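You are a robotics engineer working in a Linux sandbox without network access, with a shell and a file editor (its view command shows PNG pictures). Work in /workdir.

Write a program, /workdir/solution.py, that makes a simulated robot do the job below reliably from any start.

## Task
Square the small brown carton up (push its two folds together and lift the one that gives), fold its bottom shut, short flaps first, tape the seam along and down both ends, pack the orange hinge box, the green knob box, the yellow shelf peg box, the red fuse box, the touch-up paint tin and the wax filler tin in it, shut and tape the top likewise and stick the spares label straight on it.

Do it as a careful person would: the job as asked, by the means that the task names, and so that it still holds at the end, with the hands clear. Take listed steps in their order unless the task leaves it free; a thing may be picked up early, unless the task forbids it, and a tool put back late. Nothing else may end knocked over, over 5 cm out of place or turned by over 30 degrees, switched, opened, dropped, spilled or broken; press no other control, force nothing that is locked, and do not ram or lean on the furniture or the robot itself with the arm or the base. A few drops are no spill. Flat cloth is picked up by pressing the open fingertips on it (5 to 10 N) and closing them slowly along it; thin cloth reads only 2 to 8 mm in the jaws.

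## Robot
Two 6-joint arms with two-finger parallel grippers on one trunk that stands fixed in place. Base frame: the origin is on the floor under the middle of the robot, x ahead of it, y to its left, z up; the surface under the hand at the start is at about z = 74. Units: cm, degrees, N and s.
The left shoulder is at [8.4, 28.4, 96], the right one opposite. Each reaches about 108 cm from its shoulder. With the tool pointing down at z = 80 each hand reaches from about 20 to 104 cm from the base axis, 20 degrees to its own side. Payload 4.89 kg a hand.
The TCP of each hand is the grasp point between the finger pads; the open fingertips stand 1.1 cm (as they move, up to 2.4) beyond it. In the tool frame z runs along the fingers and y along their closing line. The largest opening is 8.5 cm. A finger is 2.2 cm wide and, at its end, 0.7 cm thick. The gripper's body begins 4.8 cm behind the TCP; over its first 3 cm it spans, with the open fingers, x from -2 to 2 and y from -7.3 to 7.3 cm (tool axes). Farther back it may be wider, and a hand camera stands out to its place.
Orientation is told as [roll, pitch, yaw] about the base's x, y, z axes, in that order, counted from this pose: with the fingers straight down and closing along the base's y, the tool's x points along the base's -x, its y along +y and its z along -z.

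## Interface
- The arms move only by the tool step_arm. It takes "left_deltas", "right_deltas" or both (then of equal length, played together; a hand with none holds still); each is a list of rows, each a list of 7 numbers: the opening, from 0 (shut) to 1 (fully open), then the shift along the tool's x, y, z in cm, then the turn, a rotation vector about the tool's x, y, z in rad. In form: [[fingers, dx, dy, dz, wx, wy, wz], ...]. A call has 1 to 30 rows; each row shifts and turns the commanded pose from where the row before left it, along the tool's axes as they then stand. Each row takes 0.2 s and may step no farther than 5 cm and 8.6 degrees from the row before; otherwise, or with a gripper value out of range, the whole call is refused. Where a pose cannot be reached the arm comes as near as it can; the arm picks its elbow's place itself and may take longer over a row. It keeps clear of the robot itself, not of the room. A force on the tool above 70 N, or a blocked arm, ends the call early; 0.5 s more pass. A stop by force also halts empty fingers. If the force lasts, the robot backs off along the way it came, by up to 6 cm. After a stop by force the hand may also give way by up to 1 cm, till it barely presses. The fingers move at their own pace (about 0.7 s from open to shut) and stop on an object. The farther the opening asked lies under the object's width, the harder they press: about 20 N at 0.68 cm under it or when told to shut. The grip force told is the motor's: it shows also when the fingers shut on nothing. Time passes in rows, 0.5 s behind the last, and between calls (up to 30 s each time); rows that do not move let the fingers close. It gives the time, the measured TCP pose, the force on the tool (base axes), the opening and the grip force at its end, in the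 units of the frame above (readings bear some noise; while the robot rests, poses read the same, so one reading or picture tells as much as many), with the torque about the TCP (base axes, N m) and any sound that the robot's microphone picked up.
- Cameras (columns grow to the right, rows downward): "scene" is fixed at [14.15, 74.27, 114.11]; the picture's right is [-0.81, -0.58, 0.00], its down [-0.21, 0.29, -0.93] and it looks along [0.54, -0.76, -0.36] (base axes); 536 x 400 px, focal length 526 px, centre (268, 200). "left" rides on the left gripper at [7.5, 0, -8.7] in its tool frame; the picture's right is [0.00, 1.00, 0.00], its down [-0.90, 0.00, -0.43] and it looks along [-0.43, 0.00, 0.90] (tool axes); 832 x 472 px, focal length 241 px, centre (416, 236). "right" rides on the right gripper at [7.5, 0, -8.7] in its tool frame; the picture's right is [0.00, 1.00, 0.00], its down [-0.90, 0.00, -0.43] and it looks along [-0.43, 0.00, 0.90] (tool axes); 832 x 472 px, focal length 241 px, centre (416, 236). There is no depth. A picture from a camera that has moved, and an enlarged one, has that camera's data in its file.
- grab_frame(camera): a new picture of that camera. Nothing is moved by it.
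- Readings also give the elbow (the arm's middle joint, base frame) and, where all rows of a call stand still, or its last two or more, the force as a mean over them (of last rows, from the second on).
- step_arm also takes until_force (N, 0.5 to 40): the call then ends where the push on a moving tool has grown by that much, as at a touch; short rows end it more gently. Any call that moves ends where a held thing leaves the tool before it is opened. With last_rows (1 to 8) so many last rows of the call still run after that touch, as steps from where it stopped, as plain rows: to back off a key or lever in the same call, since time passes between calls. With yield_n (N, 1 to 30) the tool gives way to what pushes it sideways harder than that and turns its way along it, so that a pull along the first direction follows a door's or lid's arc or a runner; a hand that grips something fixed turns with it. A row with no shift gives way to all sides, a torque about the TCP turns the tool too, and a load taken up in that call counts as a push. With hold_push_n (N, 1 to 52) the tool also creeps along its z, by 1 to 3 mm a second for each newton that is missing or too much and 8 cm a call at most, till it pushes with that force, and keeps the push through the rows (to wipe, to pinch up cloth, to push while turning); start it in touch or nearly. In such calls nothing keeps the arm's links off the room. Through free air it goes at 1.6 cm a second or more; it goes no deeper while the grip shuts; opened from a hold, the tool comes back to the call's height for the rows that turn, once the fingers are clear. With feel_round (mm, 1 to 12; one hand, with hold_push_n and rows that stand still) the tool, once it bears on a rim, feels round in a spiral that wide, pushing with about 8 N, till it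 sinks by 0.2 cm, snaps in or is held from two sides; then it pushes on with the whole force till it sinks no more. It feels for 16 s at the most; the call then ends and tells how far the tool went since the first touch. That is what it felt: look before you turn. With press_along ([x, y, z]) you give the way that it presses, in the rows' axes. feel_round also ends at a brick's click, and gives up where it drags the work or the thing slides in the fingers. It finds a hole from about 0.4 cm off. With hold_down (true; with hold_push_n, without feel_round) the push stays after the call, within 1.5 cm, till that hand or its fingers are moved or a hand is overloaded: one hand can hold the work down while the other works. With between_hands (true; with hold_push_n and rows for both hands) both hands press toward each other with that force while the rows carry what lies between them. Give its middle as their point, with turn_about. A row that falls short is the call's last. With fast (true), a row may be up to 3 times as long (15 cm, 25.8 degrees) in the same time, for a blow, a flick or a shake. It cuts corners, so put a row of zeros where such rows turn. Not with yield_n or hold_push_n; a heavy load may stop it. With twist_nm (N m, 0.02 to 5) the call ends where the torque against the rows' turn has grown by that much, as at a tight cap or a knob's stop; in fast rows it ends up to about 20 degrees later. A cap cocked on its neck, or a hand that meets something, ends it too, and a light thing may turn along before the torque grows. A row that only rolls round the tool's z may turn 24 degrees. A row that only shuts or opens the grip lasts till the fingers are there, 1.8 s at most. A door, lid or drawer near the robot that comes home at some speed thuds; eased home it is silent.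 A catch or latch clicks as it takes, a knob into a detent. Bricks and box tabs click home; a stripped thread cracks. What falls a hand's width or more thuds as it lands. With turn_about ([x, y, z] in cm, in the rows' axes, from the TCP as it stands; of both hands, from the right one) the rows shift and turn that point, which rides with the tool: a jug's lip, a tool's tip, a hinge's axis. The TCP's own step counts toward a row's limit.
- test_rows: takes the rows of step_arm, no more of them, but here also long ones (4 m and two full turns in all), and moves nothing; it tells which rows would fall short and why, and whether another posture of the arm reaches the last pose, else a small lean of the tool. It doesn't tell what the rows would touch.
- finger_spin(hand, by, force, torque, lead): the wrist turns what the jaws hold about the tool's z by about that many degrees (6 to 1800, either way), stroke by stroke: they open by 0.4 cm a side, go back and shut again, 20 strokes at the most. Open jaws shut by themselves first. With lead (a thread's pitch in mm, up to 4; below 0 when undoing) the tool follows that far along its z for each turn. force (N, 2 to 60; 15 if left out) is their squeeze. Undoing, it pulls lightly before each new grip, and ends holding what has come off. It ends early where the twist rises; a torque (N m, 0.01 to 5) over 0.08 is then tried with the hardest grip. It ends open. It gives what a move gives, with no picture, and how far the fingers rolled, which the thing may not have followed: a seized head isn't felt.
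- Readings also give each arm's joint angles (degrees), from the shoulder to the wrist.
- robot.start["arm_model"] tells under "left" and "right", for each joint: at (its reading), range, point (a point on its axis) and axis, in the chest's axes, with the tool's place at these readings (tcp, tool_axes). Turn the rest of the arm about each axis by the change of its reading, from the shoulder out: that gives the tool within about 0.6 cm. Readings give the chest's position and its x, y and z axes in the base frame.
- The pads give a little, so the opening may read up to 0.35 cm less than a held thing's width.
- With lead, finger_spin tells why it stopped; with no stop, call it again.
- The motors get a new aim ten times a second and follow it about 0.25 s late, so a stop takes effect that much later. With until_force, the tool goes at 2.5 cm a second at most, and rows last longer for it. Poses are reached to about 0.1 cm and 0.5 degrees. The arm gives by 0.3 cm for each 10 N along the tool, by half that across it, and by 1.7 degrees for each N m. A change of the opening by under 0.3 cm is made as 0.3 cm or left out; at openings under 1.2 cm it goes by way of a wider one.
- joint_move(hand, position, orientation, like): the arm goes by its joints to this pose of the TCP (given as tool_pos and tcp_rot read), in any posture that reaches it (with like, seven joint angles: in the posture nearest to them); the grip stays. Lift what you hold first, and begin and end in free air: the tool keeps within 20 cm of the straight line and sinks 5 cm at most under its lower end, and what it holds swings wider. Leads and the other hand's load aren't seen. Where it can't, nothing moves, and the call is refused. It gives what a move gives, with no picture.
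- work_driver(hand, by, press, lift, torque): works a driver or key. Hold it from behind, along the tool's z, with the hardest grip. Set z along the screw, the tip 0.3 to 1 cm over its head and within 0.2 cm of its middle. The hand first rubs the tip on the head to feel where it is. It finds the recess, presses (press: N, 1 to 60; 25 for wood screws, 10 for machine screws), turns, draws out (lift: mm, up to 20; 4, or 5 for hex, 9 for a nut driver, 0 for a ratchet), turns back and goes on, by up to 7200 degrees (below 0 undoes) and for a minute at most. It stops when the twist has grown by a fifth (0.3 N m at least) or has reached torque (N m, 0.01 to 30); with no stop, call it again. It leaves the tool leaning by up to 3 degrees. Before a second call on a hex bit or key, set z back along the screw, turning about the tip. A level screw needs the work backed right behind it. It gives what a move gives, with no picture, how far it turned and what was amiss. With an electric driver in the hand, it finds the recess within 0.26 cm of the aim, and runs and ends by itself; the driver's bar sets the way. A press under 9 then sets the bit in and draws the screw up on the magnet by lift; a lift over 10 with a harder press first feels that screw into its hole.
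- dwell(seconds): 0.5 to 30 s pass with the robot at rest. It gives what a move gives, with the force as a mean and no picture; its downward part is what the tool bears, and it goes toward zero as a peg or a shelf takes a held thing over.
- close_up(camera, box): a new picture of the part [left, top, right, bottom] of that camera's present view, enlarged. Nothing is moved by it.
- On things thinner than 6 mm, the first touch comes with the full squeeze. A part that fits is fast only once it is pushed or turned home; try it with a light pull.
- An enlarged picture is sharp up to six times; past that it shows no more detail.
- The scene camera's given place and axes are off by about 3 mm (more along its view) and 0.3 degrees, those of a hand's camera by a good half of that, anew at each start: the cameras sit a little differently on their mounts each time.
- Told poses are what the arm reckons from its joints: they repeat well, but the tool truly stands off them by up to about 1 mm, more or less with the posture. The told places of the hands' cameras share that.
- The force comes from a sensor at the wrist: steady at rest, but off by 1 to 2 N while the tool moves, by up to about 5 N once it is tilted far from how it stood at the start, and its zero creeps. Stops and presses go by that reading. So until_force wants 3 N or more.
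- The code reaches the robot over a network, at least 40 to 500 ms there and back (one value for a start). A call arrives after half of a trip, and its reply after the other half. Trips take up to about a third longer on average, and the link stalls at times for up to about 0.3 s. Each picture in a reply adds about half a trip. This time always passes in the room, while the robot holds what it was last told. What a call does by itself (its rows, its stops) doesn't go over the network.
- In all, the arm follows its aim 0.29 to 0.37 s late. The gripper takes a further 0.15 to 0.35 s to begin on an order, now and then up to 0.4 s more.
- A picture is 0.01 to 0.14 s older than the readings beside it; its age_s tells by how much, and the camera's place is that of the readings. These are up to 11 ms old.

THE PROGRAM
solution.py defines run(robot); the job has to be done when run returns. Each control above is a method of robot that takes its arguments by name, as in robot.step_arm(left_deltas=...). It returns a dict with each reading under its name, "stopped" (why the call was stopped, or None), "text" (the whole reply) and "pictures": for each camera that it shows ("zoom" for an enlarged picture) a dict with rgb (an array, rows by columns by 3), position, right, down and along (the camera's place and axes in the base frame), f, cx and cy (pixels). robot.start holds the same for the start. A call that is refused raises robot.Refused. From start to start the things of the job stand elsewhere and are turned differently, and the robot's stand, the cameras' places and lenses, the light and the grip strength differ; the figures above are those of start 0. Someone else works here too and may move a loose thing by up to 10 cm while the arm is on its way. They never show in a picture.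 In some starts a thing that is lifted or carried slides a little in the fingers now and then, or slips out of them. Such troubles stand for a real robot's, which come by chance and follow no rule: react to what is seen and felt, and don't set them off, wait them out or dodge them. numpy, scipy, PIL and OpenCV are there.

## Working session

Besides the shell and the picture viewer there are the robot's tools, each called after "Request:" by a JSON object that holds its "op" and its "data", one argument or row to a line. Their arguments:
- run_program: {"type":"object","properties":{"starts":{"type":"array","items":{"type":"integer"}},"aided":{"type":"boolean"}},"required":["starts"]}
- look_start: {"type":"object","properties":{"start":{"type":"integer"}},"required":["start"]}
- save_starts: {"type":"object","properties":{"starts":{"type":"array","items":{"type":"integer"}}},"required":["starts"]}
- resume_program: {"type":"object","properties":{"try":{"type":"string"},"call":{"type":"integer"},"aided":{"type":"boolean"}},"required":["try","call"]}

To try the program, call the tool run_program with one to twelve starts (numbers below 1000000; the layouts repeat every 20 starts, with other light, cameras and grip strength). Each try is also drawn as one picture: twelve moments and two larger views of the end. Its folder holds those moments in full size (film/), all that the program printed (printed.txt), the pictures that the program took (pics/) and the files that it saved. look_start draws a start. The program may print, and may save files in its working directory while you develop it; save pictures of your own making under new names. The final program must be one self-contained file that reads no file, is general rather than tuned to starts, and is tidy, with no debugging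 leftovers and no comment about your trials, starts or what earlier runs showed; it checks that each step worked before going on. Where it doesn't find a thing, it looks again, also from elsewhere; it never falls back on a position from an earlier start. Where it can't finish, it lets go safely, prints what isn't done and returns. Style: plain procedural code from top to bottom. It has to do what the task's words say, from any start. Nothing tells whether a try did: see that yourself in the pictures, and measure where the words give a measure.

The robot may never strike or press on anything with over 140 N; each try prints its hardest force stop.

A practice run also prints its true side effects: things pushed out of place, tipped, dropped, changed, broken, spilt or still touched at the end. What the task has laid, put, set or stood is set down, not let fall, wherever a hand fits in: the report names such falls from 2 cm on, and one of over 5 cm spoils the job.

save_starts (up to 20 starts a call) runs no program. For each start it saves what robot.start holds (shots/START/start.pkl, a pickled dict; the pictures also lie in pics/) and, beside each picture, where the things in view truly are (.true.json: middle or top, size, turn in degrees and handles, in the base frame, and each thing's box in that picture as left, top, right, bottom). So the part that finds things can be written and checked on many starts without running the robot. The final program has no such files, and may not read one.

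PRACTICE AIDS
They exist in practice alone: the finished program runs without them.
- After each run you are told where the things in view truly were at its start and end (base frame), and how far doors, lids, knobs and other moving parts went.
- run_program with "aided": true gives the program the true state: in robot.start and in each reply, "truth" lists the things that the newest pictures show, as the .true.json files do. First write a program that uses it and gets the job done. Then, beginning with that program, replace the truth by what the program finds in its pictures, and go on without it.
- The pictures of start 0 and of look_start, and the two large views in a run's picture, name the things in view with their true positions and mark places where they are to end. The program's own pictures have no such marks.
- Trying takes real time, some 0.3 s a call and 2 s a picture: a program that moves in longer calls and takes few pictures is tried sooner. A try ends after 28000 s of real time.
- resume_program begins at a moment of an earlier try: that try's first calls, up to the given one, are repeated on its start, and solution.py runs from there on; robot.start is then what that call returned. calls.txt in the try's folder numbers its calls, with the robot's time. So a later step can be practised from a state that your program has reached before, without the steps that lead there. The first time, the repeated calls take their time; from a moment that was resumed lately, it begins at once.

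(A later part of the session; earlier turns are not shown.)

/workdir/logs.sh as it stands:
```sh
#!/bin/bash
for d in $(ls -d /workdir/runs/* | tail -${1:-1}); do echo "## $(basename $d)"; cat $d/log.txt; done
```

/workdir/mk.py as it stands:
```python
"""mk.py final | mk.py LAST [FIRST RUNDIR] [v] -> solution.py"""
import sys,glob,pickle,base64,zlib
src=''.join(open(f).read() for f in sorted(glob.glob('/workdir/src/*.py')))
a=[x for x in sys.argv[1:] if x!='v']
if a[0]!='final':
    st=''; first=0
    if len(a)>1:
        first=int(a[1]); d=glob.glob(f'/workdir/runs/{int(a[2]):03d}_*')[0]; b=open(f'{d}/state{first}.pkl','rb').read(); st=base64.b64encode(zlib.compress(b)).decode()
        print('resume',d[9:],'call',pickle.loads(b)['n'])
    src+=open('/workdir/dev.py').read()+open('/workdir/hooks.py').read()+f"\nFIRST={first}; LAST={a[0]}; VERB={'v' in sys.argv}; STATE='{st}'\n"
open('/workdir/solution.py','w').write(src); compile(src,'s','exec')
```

Request:
{"op": "resume_program", "data": {
  "try": "runs/041_start17",
  "call": 46,
  "aided": true
}}

```text
start 17: the program ran to its end; ended at 290 s after 90 calls; force stops 0; side effects: none; picture: runs/042_start17/film.png
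truly, at the start (base frame, cm): small brown carton middle [74.6, 11.3, 74.2], turned -93.0 degrees; orange hinge box middle [59.4, 34.6, 75.8], turned -135.0 degrees; small brown carton inside top [70.2, 11.5, 81.6], turned -93.0 degrees; green knob box middle [56.2, 51.4, 75.8], turned -60.0 degrees; yellow shelf peg box middle [80.4, 45.7, 75.3], turned -167.0 degrees; red fuse box middle [72.5, 28.2, 75.4], turned -29.0 degrees; touch-up paint tin middle [80.1, 58.2, 76.0], turned 41.0 degrees; wax filler tin middle [84.5, 36.1, 75.2], turned -127.0 degrees; spares label middle [74.6, -36.1, 81.5], turned -83.0 degrees; small brown carton back bottom flap middle [65.2, -2.8, 75.1], turned to 0.0 degrees (shut 90.0, open 0.0); small brown carton right bottom flap middle [65.4, -6.0, 74.4], turned to -0.0 degrees (shut 90.0, open 0.0); small brown carton back wall middle [73.9, -3.2, 75.1], turned to 178.0 degrees (shut 90.0, open 0.0); blue tape gun middle [71.4, -19.8, 76.9], turned -14.0 degrees; small brown carton front bottom flap middle [65.9, 11.7, 74.2], turned to 0.0 degrees (shut 90.0, open 0.0); small brown carton left bottom flap middle [66.5, 14.9, 74.8], turned to 0.0 degrees (shut 90.0, open 0.0); small brown carton back top flap middle [82.7, -3.6, 75.1], turned to 0.0 degrees (shut 90.0, open 0.0)
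truly, at the end (base frame, cm): small brown carton middle [56.6, 19.4, 86.4], turned -97.0 degrees; orange hinge box middle [59.4, 34.6, 75.8], turned -136.0 degrees; small brown carton inside top [64.0, 18.5, 90.9], turned -97.0 degrees; green knob box middle [56.2, 51.4, 75.8], turned -60.0 degrees; yellow shelf peg box middle [80.4, 45.7, 75.3], turned -167.0 degrees; red fuse box middle [73.1, 29.7, 75.4], turned -36.0 degrees; touch-up paint tin middle [80.1, 58.2, 76.0], turned 41.0 degrees; wax filler tin middle [84.5, 36.1, 75.2], turned -127.0 degrees; spares label middle [74.6, -36.1, 81.5], turned -83.0 degrees; small brown carton right bottom flap middle [63.2, 11.6, 91.1], turned to 89.5 degrees (shut 90.0, open 0.0); small brown carton back bottom flap middle [67.8, 18.1, 91.7], turned to 85.7 degrees (shut 90.0, open 0.0); small brown carton front bottom flap middle [60.3, 18.9, 91.7], turned to 86.9 degrees (shut 90.0, open 0.0); small brown carton left bottom flap middle [64.8, 25.5, 91.1], turned to 89.5 degrees (shut 90.0, open 0.0); small brown carton right wall middle [62.8, 7.9, 86.4], turned to 90.1 degrees (shut 90.0, open 0.0); small brown carton back wall middle [71.4, 17.7, 86.4], turned to 89.9 degrees (shut 90.0, open 0.0); small brown carton left wall middle [65.3, 29.1, 86.4], turned to 90.1 degrees (shut 90.0, open 0.0)
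truly, parts that move: small brown carton back bottom flap turns from 90 (shut) to 0 (open) degrees: 0 at the start, 0 to 90.3 on the way, 85.7 at the end; small brown carton right bottom flap turns from 90 (shut) to 0 (open) degrees: -0 at the start, -0 to 154.4 on the way, 89.5 at the end; small brown carton back wall turns from 90 (shut) to 0 (open) degrees: 178 at the start, 45 to 178 on the way, 89.9 at the end; small brown carton front bottom flap turns from 90 (shut) to 0 (open) degrees: 0 at the start, 0 to 90.3 on the way, 86.9 at the end; small brown carton left bottom flap turns from 90 (shut) to 0 (open) degrees: 0 at the start, 0 to 155.3 on the way, 89.5 at the end; small brown carton back top flap turns from 90 (shut) to 0 (open) degrees: 0 at the start, 0 to 0.1 on the way, 0.1 at the end; small brown carton left wall turns from 90 (shut) to 0 (open) degrees: 2 at the start, 2 to 135 on the way, 90.1 at the end; small brown carton left top flap turns from 90 (shut) to 0 (open) degrees: 0 at the start, 0 to 0 on the way, 0 at the end
```

```bash
cd /workdir && ./logs.sh
```

```text
## 042_start17
== 3 fold the bottom shut (call 46, clock 108, real 96) 
    #47 l 65.7,24.7,104.9 F 0.7,2.4,0.1 r 65.7,-10.8,104.9 F 4.5,-0.9,-3.5
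    #48 l 63.0,20.8,114.0 F 1.4,2.2,-0.7 r 63.1,-6.9,114.0 F 3.4,-0.8,-2.5
  #50 see_carton 62.87,7.05,-0.30 share 0.57 true c 55.5,7.0,86.4 y-90.0 t90 lbf=0 rbf=-0 lw=90 bbf=0 fbf=0 bw=90 rw=90
    #51 l 63.0,22.7,104.2 F 1.3,2.4,-0.2 r 62.8,-8.8,104.3 F 3.0,-0.1,-2.3
    #52 l 62.9,21.0,97.2 F 0.7,2.2,-0.2 r 62.8,-6.9,97.2 F 3.9,-0.8,-1.9
    #53 l 63.0,14.0,91.7 F 0.1,-0.6,4.3 r 62.9,-0.0,91.8 F -2.0,-0.3,5.0
    #54 l 63.0,14.2,91.1 F 0.5,-1.1,4.0 r 62.8,-0.2,91.1 F 0.3,1.1,3.6
    #55 l 63.0,14.5,90.6 F 0.9,-2.3,3.1 r 62.9,-0.4,90.6 F -0.7,1.6,3.9
    #56 l 63.0,14.8,90.2 F 0.5,-2.2,2.8 r 62.9,-0.8,90.2 F -0.4,2.4,3.7
    #57 l 63.0,15.1,89.8 F 0.6,-2.3,1.9 r 62.9,-1.1,89.9 F 0.0,2.3,2.1
  #63 see_carton 62.81,6.98,0.22 share 0.66 true c 55.5,7.0,86.4 y-90.0 t90 lbf=87 rbf=87 lw=89 bbf=0 fbf=0 bw=91 rw=89
    #66 l 55.8,9.2,99.0 F -6.6,2.2,-1.1 r 70.0,4.6,99.2 F 6.1,-2.2,-1.3
    #67 l 57.0,9.2,98.6 F -5.6,0.1,2.6 r 68.7,4.6,98.7 F 6.6,-0.7,1.4
    #68 l 58.4,9.2,97.6 F -2.9,-1.6,5.8 r 67.4,4.7,97.7 F 2.8,0.8,6.1
    #69 l 59.2,9.2,96.2 F -0.1,-1.1,7.5 r 66.5,4.7,96.2 F -0.2,1.0,6.9
    #70 l 59.7,9.2,94.9 F -3.1,-0.9,5.6 r 66.1,4.7,95.1 F 4.7,1.5,4.2
    #71 l 59.8,9.2,94.5 F -3.2,-0.1,5.5 r 65.9,4.7,94.5 F 3.3,1.6,5.4
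  #73 fold_long_flaps TrueNonelbf=88 rbf=88 lw=92 bbf=44 fbf=45 bw=88 rw=92
== 4 tape the bottom's first half (call 75, clock 162, real 149) 
  #78 see_gun 61.92,-19.16,-14.24 true {'handles': [[61.9, -19.3, 76.9]], 'yaw': -14.0}
    #82 r 65.4,-20.1,81.2 F -1.4,-0.9,-4.5
    #83 r 65.5,-19.9,109.3 F -2.0,-1.5,-4.2
  #83 take_gun w 2.21
    #84 l 62.9,20.8,113.9 F 1.1,-0.2,-2.2
  #85 see_carton 62.86,6.83,-5.56 share 0.94 true c 55.5,7.4,86.4 y-95.0 t90 lbf=88 rbf=88 lw=92 bbf=44 fbf=45 rw=92
    #86 r 59.2,-29.3,119.0 F -3.1,-0.1,-3.9
    #87 l 63.6,13.6,101.0 F 0.2,0.3,-1.1
    #88 l 63.7,13.6,93.9 F 0.1,-0.8,10.6
    #89 l 63.7,13.6,93.8 F 1.3,-1.0,11.5
    #90 l 63.7,13.6,93.7 F -0.5,-1.1,15.4
    #91 r 60.9,-11.2,117.5 F -2.9,-1.2,-2.8
    #92 r 61.2,-8.3,113.7 F -2.4,-0.3,-3.9
   #93 stop: stopped in row 19 (right hand): the force on the tool change
    #93 r 61.1,-8.2,111.3 F 0.0,-0.8,2.1
    #94 r 61.1,-8.3,114.2 F -0.6,0.1,0.2
    #95 r 59.2,-26.7,103.9 F -0.3,-0.5,0.7
    #96 r 59.3,-25.8,97.8 F -0.8,0.7,0.8
   #97 stop: stopped in row 19 (right hand): the force on the tool change
    #97 r 59.7,-23.4,97.8 F 0.5,-1.7,0.1
    #98 r 59.3,-26.1,97.8 F 0.6,0.2,0.6
    #99 r 59.5,-24.4,94.9 F 0.1,-0.2,0.4
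    #100 r 59.6,-23.2,95.0 F -0.1,-6.4,-0.5
    #101 r 59.6,-23.1,96.3 F -0.6,-3.9,-0.4
    #102 r 59.6,-22.9,96.3 F -0.9,-5.3,-0.2
    #103 r 59.6,-22.9,96.3 F -1.0,-5.4,-0.5
    #104 r 59.6,-22.8,96.3 F -1.1,-5.5,-0.5
    #105 r 59.7,-22.7,97.7 F -0.4,-4.8,-2.3
    #106 r 59.7,-22.6,97.7 F -1.6,-5.5,-1.5
    #107 r 59.7,-22.7,99.0 F -0.4,-3.9,-1.3
    #108 r 59.6,-22.5,99.1 F -0.2,-6.1,-0.2
    #109 r 60.7,-11.8,111.1 F 0.4,-4.2,-0.5
    #110 r 60.7,-11.6,111.2 F -1.1,-4.9,2.8
    #111 r 60.8,-11.6,110.8 F -0.7,-4.3,1.5
    #112 r 60.8,-11.7,110.7 F -0.5,-5.4,6.8
   #113 right off 0.69 F -3.4,-6.6,7.3
    #113 r 60.8,-10.3,110.9 F -1.7,-7.7,10.8
    #114 r 60.8,-10.2,110.9 F -0.5,-6.6,5.8
    #115 r 61.1,-8.3,111.0 F -0.9,-7.2,4.1
   #116 right off 0.68 F -2.7,-7.3,4.1
    #116 r 61.1,-8.3,111.0 F -1.0,-8.4,7.6
    #117 r 61.1,-8.3,111.0 F -1.4,-8.5,7.4
    #118 r 61.3,-6.3,110.9 F -1.1,-8.4,7.6
    #119 r 61.3,-6.3,111.0 F -0.8,-7.7,5.4
    #120 r 61.3,-6.3,111.0 F -1.1,-8.4,7.2
    #121 r 61.5,-4.2,110.9 F -1.8,-7.2,5.3
    #122 r 61.5,-4.2,110.9 F -2.2,-8.0,6.9
    #123 r 61.7,-2.3,110.9 F -1.0,-8.8,6.3
   #124 right off 0.57 F -2.6,-6.4,1.4
    #124 r 61.9,-0.3,110.9 F -0.9,-7.5,4.9
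   #125 right off 0.69 F -2.1,-7.5,5.1
    #125 r 61.8,-0.3,110.9 F -0.4,-8.6,8.6
   #126 right off 0.54 F -2.3,-5.5,1.1
    #126 r 61.9,-0.3,110.9 F -0.6,-6.6,4.6
   #127 right off 0.68 F -2.1,-6.6,3.4
    #127 r 61.9,-0.2,110.9 F -0.4,-7.7,6.9
    #128 r 61.8,-1.5,114.3 F -0.5,0.9,0.6
  #128 tape_stroke roller -0.44,-0.26,0.00None
    #130 r 59.0,-29.4,118.6 F -1.2,0.3,1.4
   #131 left off 0.78 F -0.7,0.1,1.2
   #134 stop: stopped in row 12 (right hand): the force on the tool change
    #134 r 65.4,-19.9,77.2 F 1.0,-0.2,4.3
    #135 r 65.4,-19.9,77.2 F 0.4,-0.3,4.3
    #136 r 65.6,-20.1,105.2 F 0.0,-0.4,3.7
== end (call 136, clock 289, real 321) {'left': (48, 'j5', 76), 'right': (21, 'j3', 98)}
```

```bash
cd /workdir && wc -l src/*.py dev.py hooks.py mk.py
```

```text
  177 src/a_core.py
  298 src/b_see.py
  275 src/c_square.py
  242 src/d_close.py
   23 src/z_run.py
   67 dev.py
   19 hooks.py
   11 mk.py
 1112 total
```

```bash
cd /workdir && cat src/a_core.py src/z_run.py dev.py hooks.py mk.py
```

```text
"""Set up a flat carton, close and tape its bottom, pack it, close and tape its top and label it.

Lengths are in cm, angles in degrees. A pose is (position, 3x3 orientation) in the base frame.
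A place is (x, y, heading). In the carton's own frame, y runs along the seam and x across it.
"""
import cv2
import numpy as np
from scipy.spatial.transform import Rotation

X, Y, Z = np.eye(3)
DOWN = np.diag([-1.0, 1.0, -1.0])      # fingers down, closing along y, camera toward the robot
HANDS = ("left", "right")
SIDE = {"left": 1, "right": -1}
TABLE = 74.0

S = {}                                 # the robot, its last reply, the commanded poses, what was found


class Failed(Exception):
    """A step that could not be made to work."""


# ---------------------------------------------------------------- geometry

def vec(*a):
    return np.array(a, float)


def unit(v):
    return np.asarray(v, float) / np.linalg.norm(v)


def rot(axis, angle):
    return Rotation.from_rotvec(unit(axis) * np.radians(angle)).as_matrix()


def sin(angle):
    return np.sin(np.radians(angle))


def cos(angle):
    return np.cos(np.radians(angle))


def wrap(angle, period=360):
    return (angle + period / 2) % period - period / 2


def world(place, points):
    """Points given in the frame of a place on the table (z above the table), in the base frame."""
    return np.asarray(points, float) @ rot(Z, place[2]).T + vec(place[0], place[1], TABLE)


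def block(xs, ys, zs):
    return np.array([(x, y, z) for x in xs for y in ys for z in zs], float)


def drum(x, y, radius, zs):
    return np.array([(x + radius * cos(a), y + radius * sin(a), z) for a in range(0, 360, 12) for z in zs])


def leaning(out, lean, up=Z):
    """Fingers along -up, the hand leaning toward `out`, the camera on that side."""
    z = -(up * cos(lean) + out * sin(lean))
    x = unit(out - z * (z @ out))
    return np.column_stack([x, np.cross(z, x), z])


def moved(pose, shift):
    return pose[0] + shift, pose[1]


def between(a, b, n):
    turn = Rotation.from_matrix(a[1].T @ b[1]).as_rotvec()
    return [(a[0] + (b[0] - a[0]) * k / n, a[1] @ Rotation.from_rotvec(turn * k / n).as_matrix())
            for k in range(1, n + 1)]


def steps(a, b, length, angle):
    turn = np.degrees(Rotation.from_matrix(a[1].T @ b[1]).magnitude())
    return max(1, int(np.ceil(max(np.linalg.norm(b[0] - a[0]) / length, turn / angle) - 1e-6)))


# ---------------------------------------------------------------- motion

def measured(hand):
    reply = S["reply"]
    turn = Rotation.from_euler("xyz", reply[hand + "_tcp_rot"], degrees=True).as_matrix()
    return np.array(reply[hand + "_tool_pos"], float), turn @ DOWN


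def width(hand):
    return S["reply"][hand + "_width"]


def tare(*hands):
    for hand in hands:
        S["zero", hand] = np.array(S["reply"][hand + "_force"], float)


def force(hand):
    return np.array(S["reply"][hand + "_force"], float) - S["zero", hand]


def begin(robot):
    S.clear()
    S.update(robot=robot, reply=robot.start)
    for hand in HANDS:
        S[hand] = measured(hand)
        S["opening", hand] = min(8.5, width(hand))
    tare(*HANDS)


def play(left=None, right=None, **options):
    """Take the hands through lists of poses, together. Tells why the robot stopped, if it did."""
    paths = {hand: list(path) for hand, path in zip(HANDS, (left, right)) if path is not None}
    fine = {hand: [] for hand in paths}
    for i in range(max(map(len, paths.values()))):
        legs = {hand: (fine[hand][-1] if i else S[hand], path[min(i, len(path) - 1)]) for hand, path in paths.items()}
        n = max(steps(a, b, 4.8, 8.4) for a, b in legs.values())
        for hand, (a, b) in legs.items():
            fine[hand] += between(a, b, n)
    for first in range(0, len(fine[hand]), 30):
        rows = {}
        for hand, path in fine.items():
            rows[hand + "_deltas"] = []
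            for p, R in path[first:first + 30]:
                p0, R0 = S[hand]
                row = np.r_[S["opening", hand] / 8.5, R0.T @ (p - p0), Rotation.from_matrix(R0.T @ R).as_rotvec()]
                rows[hand + "_deltas"].append(row.tolist())
                S[hand] = p, R
        S["reply"] = S["robot"].step_arm(**rows, **options)
        if S["reply"]["stopped"]:
            for hand in paths:
                S[hand] = measured(hand)
            return S["reply"]["stopped"]
    return None


def go(left=None, right=None, speed=4.0, turn=8.0, **options):
    """Straight moves to poses, at so many cm and degrees a row."""
    goals = {hand: pose for hand, pose in zip(HANDS, (left, right)) if pose is not None}
    n = max(steps(S[hand], pose, speed, turn) for hand, pose in goals.items())
    return play(**{hand: between(S[hand], pose, n) for hand, pose in goals.items()}, **options)


def travel(left=None, right=None, speed=4.0, turn=8.0):
    """Straight moves that have to arrive."""
    goals = {hand: pose for hand, pose in zip(HANDS, (left, right)) if pose is not None}
    for attempt in range(3):
        stop = go(**goals, speed=speed, turn=turn)
        off = [hand for hand, pose in goals.items() if np.linalg.norm(measured(hand)[0] - pose[0]) > 0.8]
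        if not stop and not off:
            return
        if stop and "left the tool" not in stop:
            break
        for hand in off:
            S[hand] = measured(hand)
    raise Failed(f"a hand did not get to its place ({stop or 'out of reach'})")


def set_opening(**openings):
    """The openings, in cm, that the next rows ask for."""
    for hand, opening in openings.items():
        S["opening", hand] = float(np.clip(opening, 0, 8.5))


def grip(hand, opening):
    set_opening(**{hand: opening})
    return play(**{hand: [S[hand]]})


def raise_hands(z, hands=HANDS):
    goals = {hand: moved(S[hand], Z * (z - S[hand][0][2])) for hand in hands if S[hand][0][2] < z - 0.1}
    if goals:
        travel(**goals)


# ---------------------------------------------------------------- the job

STEPS = [
    ("find the things", survey),
    ("square the carton up", square_up),
    ("stand it bottom up", stand_bottom_up),
    ("fold the bottom shut", fold_flaps),
    ("tape the bottom's first half", tape_first_half),
    ("turn the carton round", turn_round),
    ("tape the bottom's second half", tape_second_half),
    ("stand it upright", turn_upright),
]


def run(robot):
    begin(robot)
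    for number, (name, step) in enumerate(STEPS):
        try:
            step()
        except (Failed, robot.Refused) as trouble:
            print(f"Stopped: {trouble}. Not done: " + "; ".join(name for name, _ in STEPS[number:]))
            break

# ======== DEV ========
import pickle,base64,time,traceback,zlib
from PIL import Image
np.set_printoptions(precision=2,suppress=True,linewidth=200)
_log=open('log.txt','w'); D={'n':0,'truth':{},'t0':time.time(),'q':{}}
def L(*a): _log.write(' '.join(str(x) for x in a)+'\n'); _log.flush()
def fm(v,n=1): return 'None' if v is None else ','.join(f'{x:.{n}f}' for x in v)
LIMS=np.array([[-170,170],[-95,112],[-999,999],[2,164],[-66,273],[-170,170],[-175,175]])
class Spy:
    def __init__(s,r): s.r=r; s.start=r.start; s.Refused=r.Refused; s.note(r.start)
    def note(s,r):
        for t in r.get('truth') or []: D['truth'][t['name'].replace('small brown carton','c')]=t
        D['fresh']=[t['name'].replace('small brown carton','c') for t in r.get('truth') or []] or D.get('fresh',[])
        for h in HANDS:
            q=r.get(h+'_joint angles')
            if q:
                m=np.minimum(q-LIMS[:,0],LIMS[:,1]-q); m[5]=min(m[5],abs(q[5])); j=m.argmin()
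                if m[j]<D['q'].get(h,(99,))[0]: D['q'][h]=(round(float(m[j])),f'j{j}',D['n'])
    def __getattr__(s,k):
        def f(**kw):
            r=getattr(s.r,k)(**kw); D['n']+=1; s.note(r)
            if r.get('stopped') and not('until_force' in kw and 'push' in r['stopped'].lower() and not VERB): L('   #%d stop:'%D['n'],r['stopped'][:60])
            t=r.get('text','')
            for line in t.split('\n'):
                if line.lower().startswith('sound') or 'thud' in line: L('   #%d'%D['n'],line[:90])
            if k=='step_arm' and not r.get('stopped'):
                for h in HANDS:
                    if h+'_deltas' in kw:
                        e=np.linalg.norm(np.array(r[h+'_tool_pos'])-S[h][0]); F=np.linalg.norm(r[h+'_force'])
                        if e>.3+F*.035 or F>30: L('   #%d %s off %.2f F %s'%(D['n'],h,e,fm(r[h+'_force'])))
            return r
        return f
def flaps(): return ' '.join(f"{''.join(w[0] for w in n.split()[1:])}={t['now']:.0f}" for n,t in D['truth'].items() if 'now' in t and n in D['fresh'])
def true_carton():
    t=D['truth'].get('c')
    return '' if t is None else f"true c {fm(t['centre'])} y{t['yaw']} t{t['tilt']} "+flaps()
def trace(name,show):
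    f=globals()[name]
    def g(*a,**k):
        r=f(*a,**k)
        try: L('  #%d'%D['n'],name,show(r,*a,**k))
        except Exception as e: L('trace',name,repr(e))
        return r
    globals()[name]=g
def snap(n,at=None,half=16):
    rb=S['robot']; p=D.get('scene') or rb.grab_frame(camera='scene')['pictures']['scene']; D['scene']=p
    if at is None: at=world(S['carton'],(0,0,10))
    u=project(p,at); w=half*p['f']/np.linalg.norm(at-p['position'])
    r=rb.close_up(camera='scene',box=[int(x) for x in(max(0,u[0]-w*1.34),max(0,u[1]-w),min(536,u[0]+w*1.34),min(400,u[1]+w))])
    if n: Image.fromarray(r['pictures']['zoom']['rgb']).save(f"s{D['n']:04d}{n}.png")
def run(robot):
    robot=Spy(robot); begin(robot)
    if STATE: 
        st=pickle.loads(zlib.decompress(base64.b64decode(STATE))); D['n']=st.pop('n'); S.update(st)
    hooks()
    for i,(name,step) in enumerate(STEPS):
        if i<FIRST: continue
        if i>LAST: break
        pickle.dump({**{k:v for k,v in S.items() if k not in('robot','reply')},'n':D['n']},open(f'state{i}.pkl','wb'))
        L(f"== {i} {name} (call {D['n']}, clock {S['reply']['clock']:.0f}, real {time.time()-D['t0']:.0f})",D['q'] if any(v[0]<15 for v in D['q'].values()) else ''); D['q']={}
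        try: step()
        except Exception as e:
            L('FAILED #%d'%D['n'],repr(e) if isinstance(e,Failed) else traceback.format_exc()[-900:]); break
    else: i+=1
    pickle.dump({**{k:v for k,v in S.items() if k not in('robot','reply')},'n':D['n']},open(f'state{i}.pkl' if i>LAST or i==len(STEPS) else 'stateF.pkl','wb'))
    L(f"== end (call {D['n']}, clock {S['reply']['clock']:.0f}, real {time.time()-D['t0']:.0f})",D['q'])
def hooks():
    trace('see_flat',lambda r,*a:fm(r,2))
    trace('see_gun',lambda r,*a:fm(r,2)+' true '+str({k:D['truth'].get('blue tape gun',{}).get(k) for k in('handles','yaw')}))
    trace('see_label',lambda r,*a,**k:fm(r,2)+' true '+str({k:D['truth'].get('spares label',{}).get(k) for k in('centre','yaw')}))
    trace('see_carton',lambda r,*a:fm(r,2)+' share %.2f '%S['share']+true_carton())
    trace('roomier_place',lambda r:fm(r-S['flat'])+' edge %.1f'%S['edge'])
    trace('work_place',lambda r:fm(r)+' room %.1f'%room_at(r[None])[0])
    if VERB: trace('squeeze',lambda r,a:'%.1f'%r)
    trace('carry',lambda r,*a,**k:str(r))
    if VERB:
        g=globals()['play']
        def play_(left=None,right=None,**k):
            r=g(left,right,**k); F={h:force(h) for h in HANDS}
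            if max(np.linalg.norm(f) for f in F.values())>3: L('    #%d'%D['n'],*[f"{h[0]} {fm(measured(h)[0])} F {fm(F[h])}" for h,p in zip(HANDS,(left,right)) if p is not None])
            return r
        globals()['play']=play_
    trace('tape_stroke',lambda r:'roller '+fm(S['roller']-GUN_ROLLER+GUN_GRIP,2)+str(snap('tape') if VERB else ''))
    trace('fold_long_flaps',lambda r:str(r)+str(snap('long') if VERB else '')+flaps())
    trace('take_gun',lambda r:'w %.2f'%width('right'))
"""mk.py final | mk.py LAST [FIRST RUNDIR] [v] -> solution.py"""
import sys,glob,pickle,base64,zlib
src=''.join(open(f).read() for f in sorted(glob.glob('/workdir/src/*.py')))
a=[x for x in sys.argv[1:] if x!='v']
if a[0]!='final':
    st=''; first=0
    if len(a)>1:
        first=int(a[1]); d=glob.glob(f'/workdir/runs/{int(a[2]):03d}_*')[0]; b=open(f'{d}/state{first}.pkl','rb').read(); st=base64.b64encode(zlib.compress(b)).decode()
        print('resume',d[9:],'call',pickle.loads(b)['n'])
    src+=open('/workdir/dev.py').read()+open('/workdir/hooks.py').read()+f"\nFIRST={first}; LAST={a[0]}; VERB={'v' in sys.argv}; STATE='{st}'\n"
open('/workdir/solution.py','w').write(src); compile(src,'s','exec')
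```

```bash
cd /workdir && cat src/b_see.py
```

```text
# ---------------------------------------------------------------- pictures

CAMERA = vec(7.5, 0, -8.7)             # in the tool frame
CAMERA_AXES = np.column_stack([vec(0, 1, 0), vec(-0.9024, 0, -0.431), vec(-0.431, 0, 0.9024)])
FINGER_ROW = 268                       # below this row the fingers come into the picture

# Colours as ranges of hue (degrees) and saturation in the plane of log(red / green), log(blue / green).
TABLE_COLOUR = vec(-0.15, 0.11)
CARD = (-75, -44, 0.2, 0.55)
TAPE = (-70, -44, 0.55, 0.95)
BLUE = (120, 160, 0.36, 2)

# Things to pack: length, width and height, whether round, and colour.
ITEMS = {
    "orange hinge box": ((8.5, 5.0, 3.6), False, (-66, -38, 0.72, 3)),
    "green knob box": ((7.0, 3.6, 3.6), False, (-160, -120, 0.35, 3)),
    "yellow shelf peg box": ((5.5, 4.0, 2.6), False, (-95, -70, 0.6, 3)),
    "red fuse box": ((5.0, 3.0, 2.8), False, (-22, 12, 0.4, 3)),
    "touch-up paint tin": ((4.6, 4.6, 4.0), True, (115, 165, 0.28, 2)),
    "wax filler tin": ((5.0, 5.0, 2.4), True, (-52, -25, 0.3, 0.75)),
}


def project(picture, points):
    d = np.asarray(points, float) - picture["position"]
    depth = np.maximum(d @ picture["along"], 1e-3)
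    return np.stack([picture["cx"] + picture["f"] * (d @ picture["right"]) / depth,
                     picture["cy"] + picture["f"] * (d @ picture["down"]) / depth], -1)


def sample(image, pixels):
    pixels = np.clip(pixels - 0.5, -1e4, 1e4).astype(np.float32)
    return cv2.remap(image, pixels[..., 0], pixels[..., 1], cv2.INTER_LINEAR, borderValue=0)


def develop(picture, hand, opening):
    """Adds the colours relative to the table, and which pixels the gripper leaves free."""
    light = np.log(cv2.GaussianBlur(picture["rgb"].astype(np.float32), (0, 0), 0.8) + 4)
    colour = np.dstack([light[..., 0] - light[..., 1], light[..., 2] - light[..., 1], light[..., 1]])
    rows, columns = np.indices(colour.shape[:2])
    across, down = (columns - picture["cx"]) / picture["f"], (rows - picture["cy"]) / picture["f"]
    picture["free"] = ((down < (FINGER_ROW - 236) / 241) | (down < 0.58) & (np.abs(across) < 0.041 * opening - 0.03))
    if ("table colour", hand) not in S:
        pixels = project(picture, block(np.arange(62, 92), np.arange(-45, 55), (TABLE,)))[None]
        seen = sample(colour, pixels)[sample(picture["free"].astype(np.float32), pixels) > 0.99]
        blueness = seen[:, 1] - seen[:, 0]
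        S["table colour", hand] = np.median(seen[np.abs(blueness - np.percentile(blueness, 72)) < 0.08], 0)
    red, blue, picture["light"] = np.moveaxis(colour - S["table colour", hand], -1, 0)
    picture["off table"] = np.hypot(red, blue)
    red, blue = red + TABLE_COLOUR[0], blue + TABLE_COLOUR[1]
    picture["hue"], picture["saturation"] = np.degrees(np.arctan2(blue, red)), np.hypot(red, blue)
    return picture


def photo(hand, points=None):
    """A picture from a hand; with points, enlarged to the part that shows them."""
    box = None
    if points is not None:
        p, R = measured(hand)
        right, down, along = (R @ CAMERA_AXES).T
        view = dict(position=p + R @ CAMERA, right=right, down=down, along=along, f=241.3, cx=416, cy=236)
        pixels = project(view, points)
        low, high = np.maximum(pixels.min(0), 0), np.minimum(pixels.max(0), (832, 472))
        if (high - low).min() > 20:
            box = [int(v) for v in (*low, *high)]
    if box:
        picture = S["robot"].close_up(camera=hand, box=box)["pictures"]["zoom"]
    else:
        picture = S["robot"].grab_frame(camera=hand)["pictures"][hand]
    return develop(dict(picture), hand, width(hand))


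def ramp(values, low, high):
    return np.clip((values - low) / (high - low), 0, 1).astype(np.float32)


def like(picture, colour):
    """1 where the picture has that colour, else 0."""
    hue, saturation = picture["hue"], picture["saturation"]
    return (ramp(hue - colour[0], -3, 3) * ramp(colour[1] - hue, -3, 3)
            * ramp(saturation / colour[2], 0.85, 1.15) * ramp(saturation / colour[3], 1.1, 0.9))


def white(picture):
    return ramp(picture["saturation"], 0.2, 0.12) * ramp(picture["light"], 0.05, 0.35)


def not_table(picture):
    return np.maximum(ramp(picture["off table"], 0.06, 0.17), ramp(picture["light"], -0.55, -0.85))


GRID = 0.25                            # cell of the plans of the table
PLAN_X, PLAN_Y = np.arange(35, 118, GRID), np.arange(-72, 78, GRID)


def plan(picture, image, height):
    """An image drawn on a level plane that high above the table; rows are x, columns y."""
    x, y = np.meshgrid(PLAN_X, PLAN_Y, indexing="ij")
    pixels = project(picture, np.dstack([x, y, np.full_like(x, TABLE + height)]))
    return sample(image * picture["free"].astype(np.float32), pixels)


def cells(points):
    """Base-frame points as (column, row) of a plan."""
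    points = np.asarray(points)
    return np.stack([points[..., 1] - PLAN_Y[0], points[..., 0] - PLAN_X[0]], -1) / GRID


def mean_near(layer, radius):
    """The mean of a plan over a disc around each cell."""
    n = 2 * int(radius / GRID) + 1
    disc = cv2.getStructuringElement(cv2.MORPH_ELLIPSE, (n, n)).astype(np.float32)
    return cv2.filter2D(layer, -1, disc / disc.sum(), borderType=cv2.BORDER_CONSTANT)


def peak(layer):
    i, j = np.unravel_index(layer.argmax(), layer.shape)
    return layer[i, j], vec(PLAN_X[i], PLAN_Y[j])


def around(point, radius):
    """A plan of the cells within that radius of a point."""
    return (np.hypot(PLAN_X[:, None] - point[0], PLAN_Y - point[1]) <= radius).astype(np.float32)


def match(picture, image, corners, headings, guess, where):
    """Where the silhouette of a convex thing best fills an image with nothing around it: (score, place)."""
    height, eye = corners[:, 2].mean(), picture["position"]
    layer = plan(picture, image, height)
    best = (-np.inf, None)
    for heading in headings:
        points = world((*guess[:2], heading), corners)
        shadow = (eye + (points - eye) * ((eye[2] - TABLE - height) / (eye[2] - points[:, 2:])))[:, :2] - guess[:2]
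        n = int(np.abs(shadow).max() / GRID) + 5
        inside = np.zeros((2 * n + 1, 2 * n + 1), np.float32)
        cv2.fillConvexPoly(inside, cv2.convexHull(np.int32(np.round(shadow[:, ::-1] / GRID + n))), 1)
        rim = cv2.dilate(inside, cv2.getStructuringElement(cv2.MORPH_ELLIPSE, (9, 9))) - inside
        score, spot = peak(cv2.filter2D(layer, -1, inside / inside.sum() - 0.7 * rim / rim.sum()) * where)
        if score > best[0]:
            best = (score, np.r_[spot, heading])
    return best


def fit(parts, place, reaches=(1.5, 0.8, 0.5, 0.4), turns=True):
    """Moves a place until the outlines of convex parts, (picture, image, corners), lie on the images' edges.

    Returns the place and the share of the visible outline that has an edge under it."""
    place, share = np.array(place, float), 0.0
    for reach in reaches:
        slopes, misses, weights = [], [], []
        for picture, image, corners in parts:
            points = world(place, corners)
            pixels = project(picture, points)
            scale = picture["f"] / np.linalg.norm(points.mean(0) - picture["position"])
            hull = cv2.convexHull(pixels.astype(np.float32), returnPoints=False)[:, 0]
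            spots, normals = [], []
            for i, j in zip(hull, np.roll(hull, -1)):
                n = int(np.linalg.norm(pixels[j] - pixels[i]) / (0.3 * scale) + 0.5)
                if n:
                    along = unit(pixels[j] - pixels[i])
                    spots += [points[i] + (points[j] - points[i]) * (k + 0.5) / n for k in range(n)]
                    normals += [(along[1], -along[0])] * n
            spots, normals = np.array(spots), np.array(normals)
            at = project(picture, spots)
            offsets = np.arange(-reach - 0.3, reach + 0.31, 0.03)
            probes = at[:, None] + normals[:, None] * offsets[None, :, None] * scale
            seen = sample(picture["free"].astype(np.float32), probes).min(1) > 0.99
            sums = np.cumsum(sample(image, probes), 1)
            drop = (2 * sums[:, 10:-10] - sums[:, :-20] - sums[:, 20:]) / 10
            best = (drop * (1 - 0.25 * (offsets[10:-10] / reach) ** 2)).argmax(1)
            motions = (X, Y, np.cross(Z, spots - vec(place[0], place[1], 0)) * np.radians(1) * turns)
            slope = [((project(picture, spots + 0.01 * m) - at) * normals).sum(1) * 100 / scale for m in motions]
            slopes.append(np.transpose(slope + [np.ones(len(at))])[seen])
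            misses.append(offsets[10:-10][best][seen] + 0.015)
            weights.append(ramp(drop[np.arange(len(best)), best], 0.15, 0.45)[seen])
        slopes, misses, weights = map(np.concatenate, (slopes, misses, weights))
        if weights.sum() < 8:
            return place, 0.0
        change = np.zeros(4)              # x, y, heading, and how far blur swells the outline
        for spread in (reach, reach / 2, reach / 4, reach / 4):
            w = weights / (1 + ((misses - slopes @ change) / spread) ** 2) ** 2
            normal = slopes.T @ (slopes * w[:, None]) + np.diag([0.3, 0.3, 0.002, 0.15 * w.sum()])
            change = np.linalg.solve(normal, slopes.T @ (w * misses))
        place += change[:3]
        share = (weights * (np.abs(misses - slopes @ change) < 0.25)).mean()
    return place, share


def item_corners(name):
    size, is_round, _ = ITEMS[name]
    if is_round:
        return drum(0, 0, size[0] / 2, (0, size[2]))
    return block((-size[0] / 2, size[0] / 2), (-size[1] / 2, size[1] / 2), (0, size[2]))


def see_item(picture, name, where=1.0, exact=False):
    """The place of an item, or None; `where` is a plan of the cells that it may lie in."""
    size, is_round, colour = ITEMS[name]
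    solid = not_table(picture)
    if is_round:
        solid = np.maximum(solid, ramp(picture["light"], -0.35, -0.6))
    own = like(picture, colour) * (ramp(picture["light"], -0.2, -0.45) if is_round else 1)
    alone = ramp(mean_near(plan(picture, 1 - solid, size[2] / 2), 7), 0.15, 0.3)
    amount, spot = peak(mean_near(plan(picture, own, size[2]), 2) * alone * where)
    if amount < 0.08:
        return None
    corners = item_corners(name)
    score, place = match(picture, solid, corners, [0] if is_round else range(0, 180, 10), spot, around(spot, 4))
    if score < 0.4:
        return None
    fitted, share = fit([(picture, solid, corners)], place, (0.8, 0.6, 0.5), not is_round)
    return fitted if share > 0.45 else None if exact else place


# The flat carton about its middle: its folds lie at y = +-17.75, its flaps' ends at x = +-12.45.
FLAT = np.vstack([block((-12.45, 12.45), (17.6,), (0, 0.7)), block((-12.45, 12.45), (-17.4,), (0, 1.1)),
                  block((-5, 5), (17.75, -17.75), (0.35, 0.8))])


def see_flat(pictures):
    cards = [like(picture, CARD) for picture in pictures]
    score, place = max((match(picture, card, FLAT, range(-60, 61, 4), picture["position"], 1.0)
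                        for picture, card in zip(pictures, cards)), key=lambda found: found[0])
    if score < 0.45:
        return None
    place, share = fit([(picture, card, FLAT) for picture, card in zip(pictures, cards)], place)
    return place if share > 0.5 else None


# The squared carton: half its outer width and length, and the length of a flap.
WIDE, LONG, FLAP = 7.6, 10.85, 7.4
WALL = 10.1
CARDBOARD = 0.35


def standing(height, ajar=False):
    """The carton on its end, with the long flaps half shut above that height if ajar."""
    corners = block((-WIDE, WIDE), (-LONG, LONG), (0, height))
    return np.vstack([corners, block((-2.2, 2.2), (-10.4, 10.4), (height + 5.1,))]) if ajar else corners


def lying(far, skew=0.0):
    """The carton on its side, open flaps toward the robot, its top that far to the right of its foot."""
    corners = block((-WALL / 2 - FLAP, far), (-LONG, LONG), (-WIDE, WIDE))
    return corners + np.outer(corners[:, 2], vec(0, -skew / 2 / WIDE, 0)) + Z * WIDE


def see_carton(pictures, shapes, guess):
    """The place of the carton, in one of these shapes, or None."""
    cards = [like(picture, CARD[:3] + TAPE[3:]) for picture in pictures]

    def fits(place):
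        return [fit([(p, card, shape) for p, card in zip(pictures, cards)], place, (2.0, 1.0, 0.5, 0.4)) for shape in shapes]

    place, share = max(fits(guess), key=lambda found: found[1])
    if share < 0.65:
        seeds = [match(p, card, shapes[0], guess[2] + np.arange(-45, 46, 9), guess, around(guess, 16))[1]
                 for p, card in zip(pictures, cards)]
        place, share = max([(place, share)] + [found for seed in seeds for found in fits(seed)], key=lambda found: found[1])
    S["share"] = share
    return place if share > 0.45 else None


# The gun about the middle of its handle, its nose along x.
GUN_ROLL = vec(13.2, 2.6, 0)
GUN_HANDLE = block((-6, 6), (-1, 1), (1.4, 4.4))


def see_gun(picture):
    roll, blue = like(picture, TAPE), like(picture, BLUE)
    amount, spot = peak(mean_near(plan(picture, blue, 5.4), 3) * ramp(mean_near(plan(picture, roll, 5.4), 5.5), 0, 0.45))
    if amount < 0.4:
        return None
    handles = plan(picture, blue, 3.5)
    places = [np.r_[spot - (rot(Z, a) @ GUN_ROLL)[:2], a] for a in range(-90, 90, 2)]
    line = block(np.arange(-5, 6), (-0.4, 0.4), (0,))
    place = max(places, key=lambda p: sample(handles, cells(world(p, line))[None] + 0.5).sum())
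    parts = [(picture, like(picture, TAPE[:2] + (0.25, 2)), drum(*GUN_ROLL[:2], 5.5, (0.4, 5.4))), (picture, blue, GUN_HANDLE)]
    place, share = fit(parts, place, (1.2, 0.6, 0.4, 0.4))
    return place if share > 0.45 else None


# The label about its middle, its free end toward -x. Its far end bears a dark band.
LABEL = (10.5, 7.0)
LABEL_BAND = 2.1
DISPENSER = 7.5


def see_label(picture, height=DISPENSER, headings=range(-70, 71, 7), where=1.0):
    paper = block((-LABEL[0] / 2, LABEL[0] / 2 - LABEL_BAND), (-LABEL[1] / 2, LABEL[1] / 2), (height,))
    bright = white(picture)
    score, place = match(picture, bright, paper, headings, picture["position"], where)
    if score < 0.55:
        return None
    place, share = fit([(picture, bright, paper)], place, (0.8, 0.5, 0.4))
    return place if share > 0.6 else None
```

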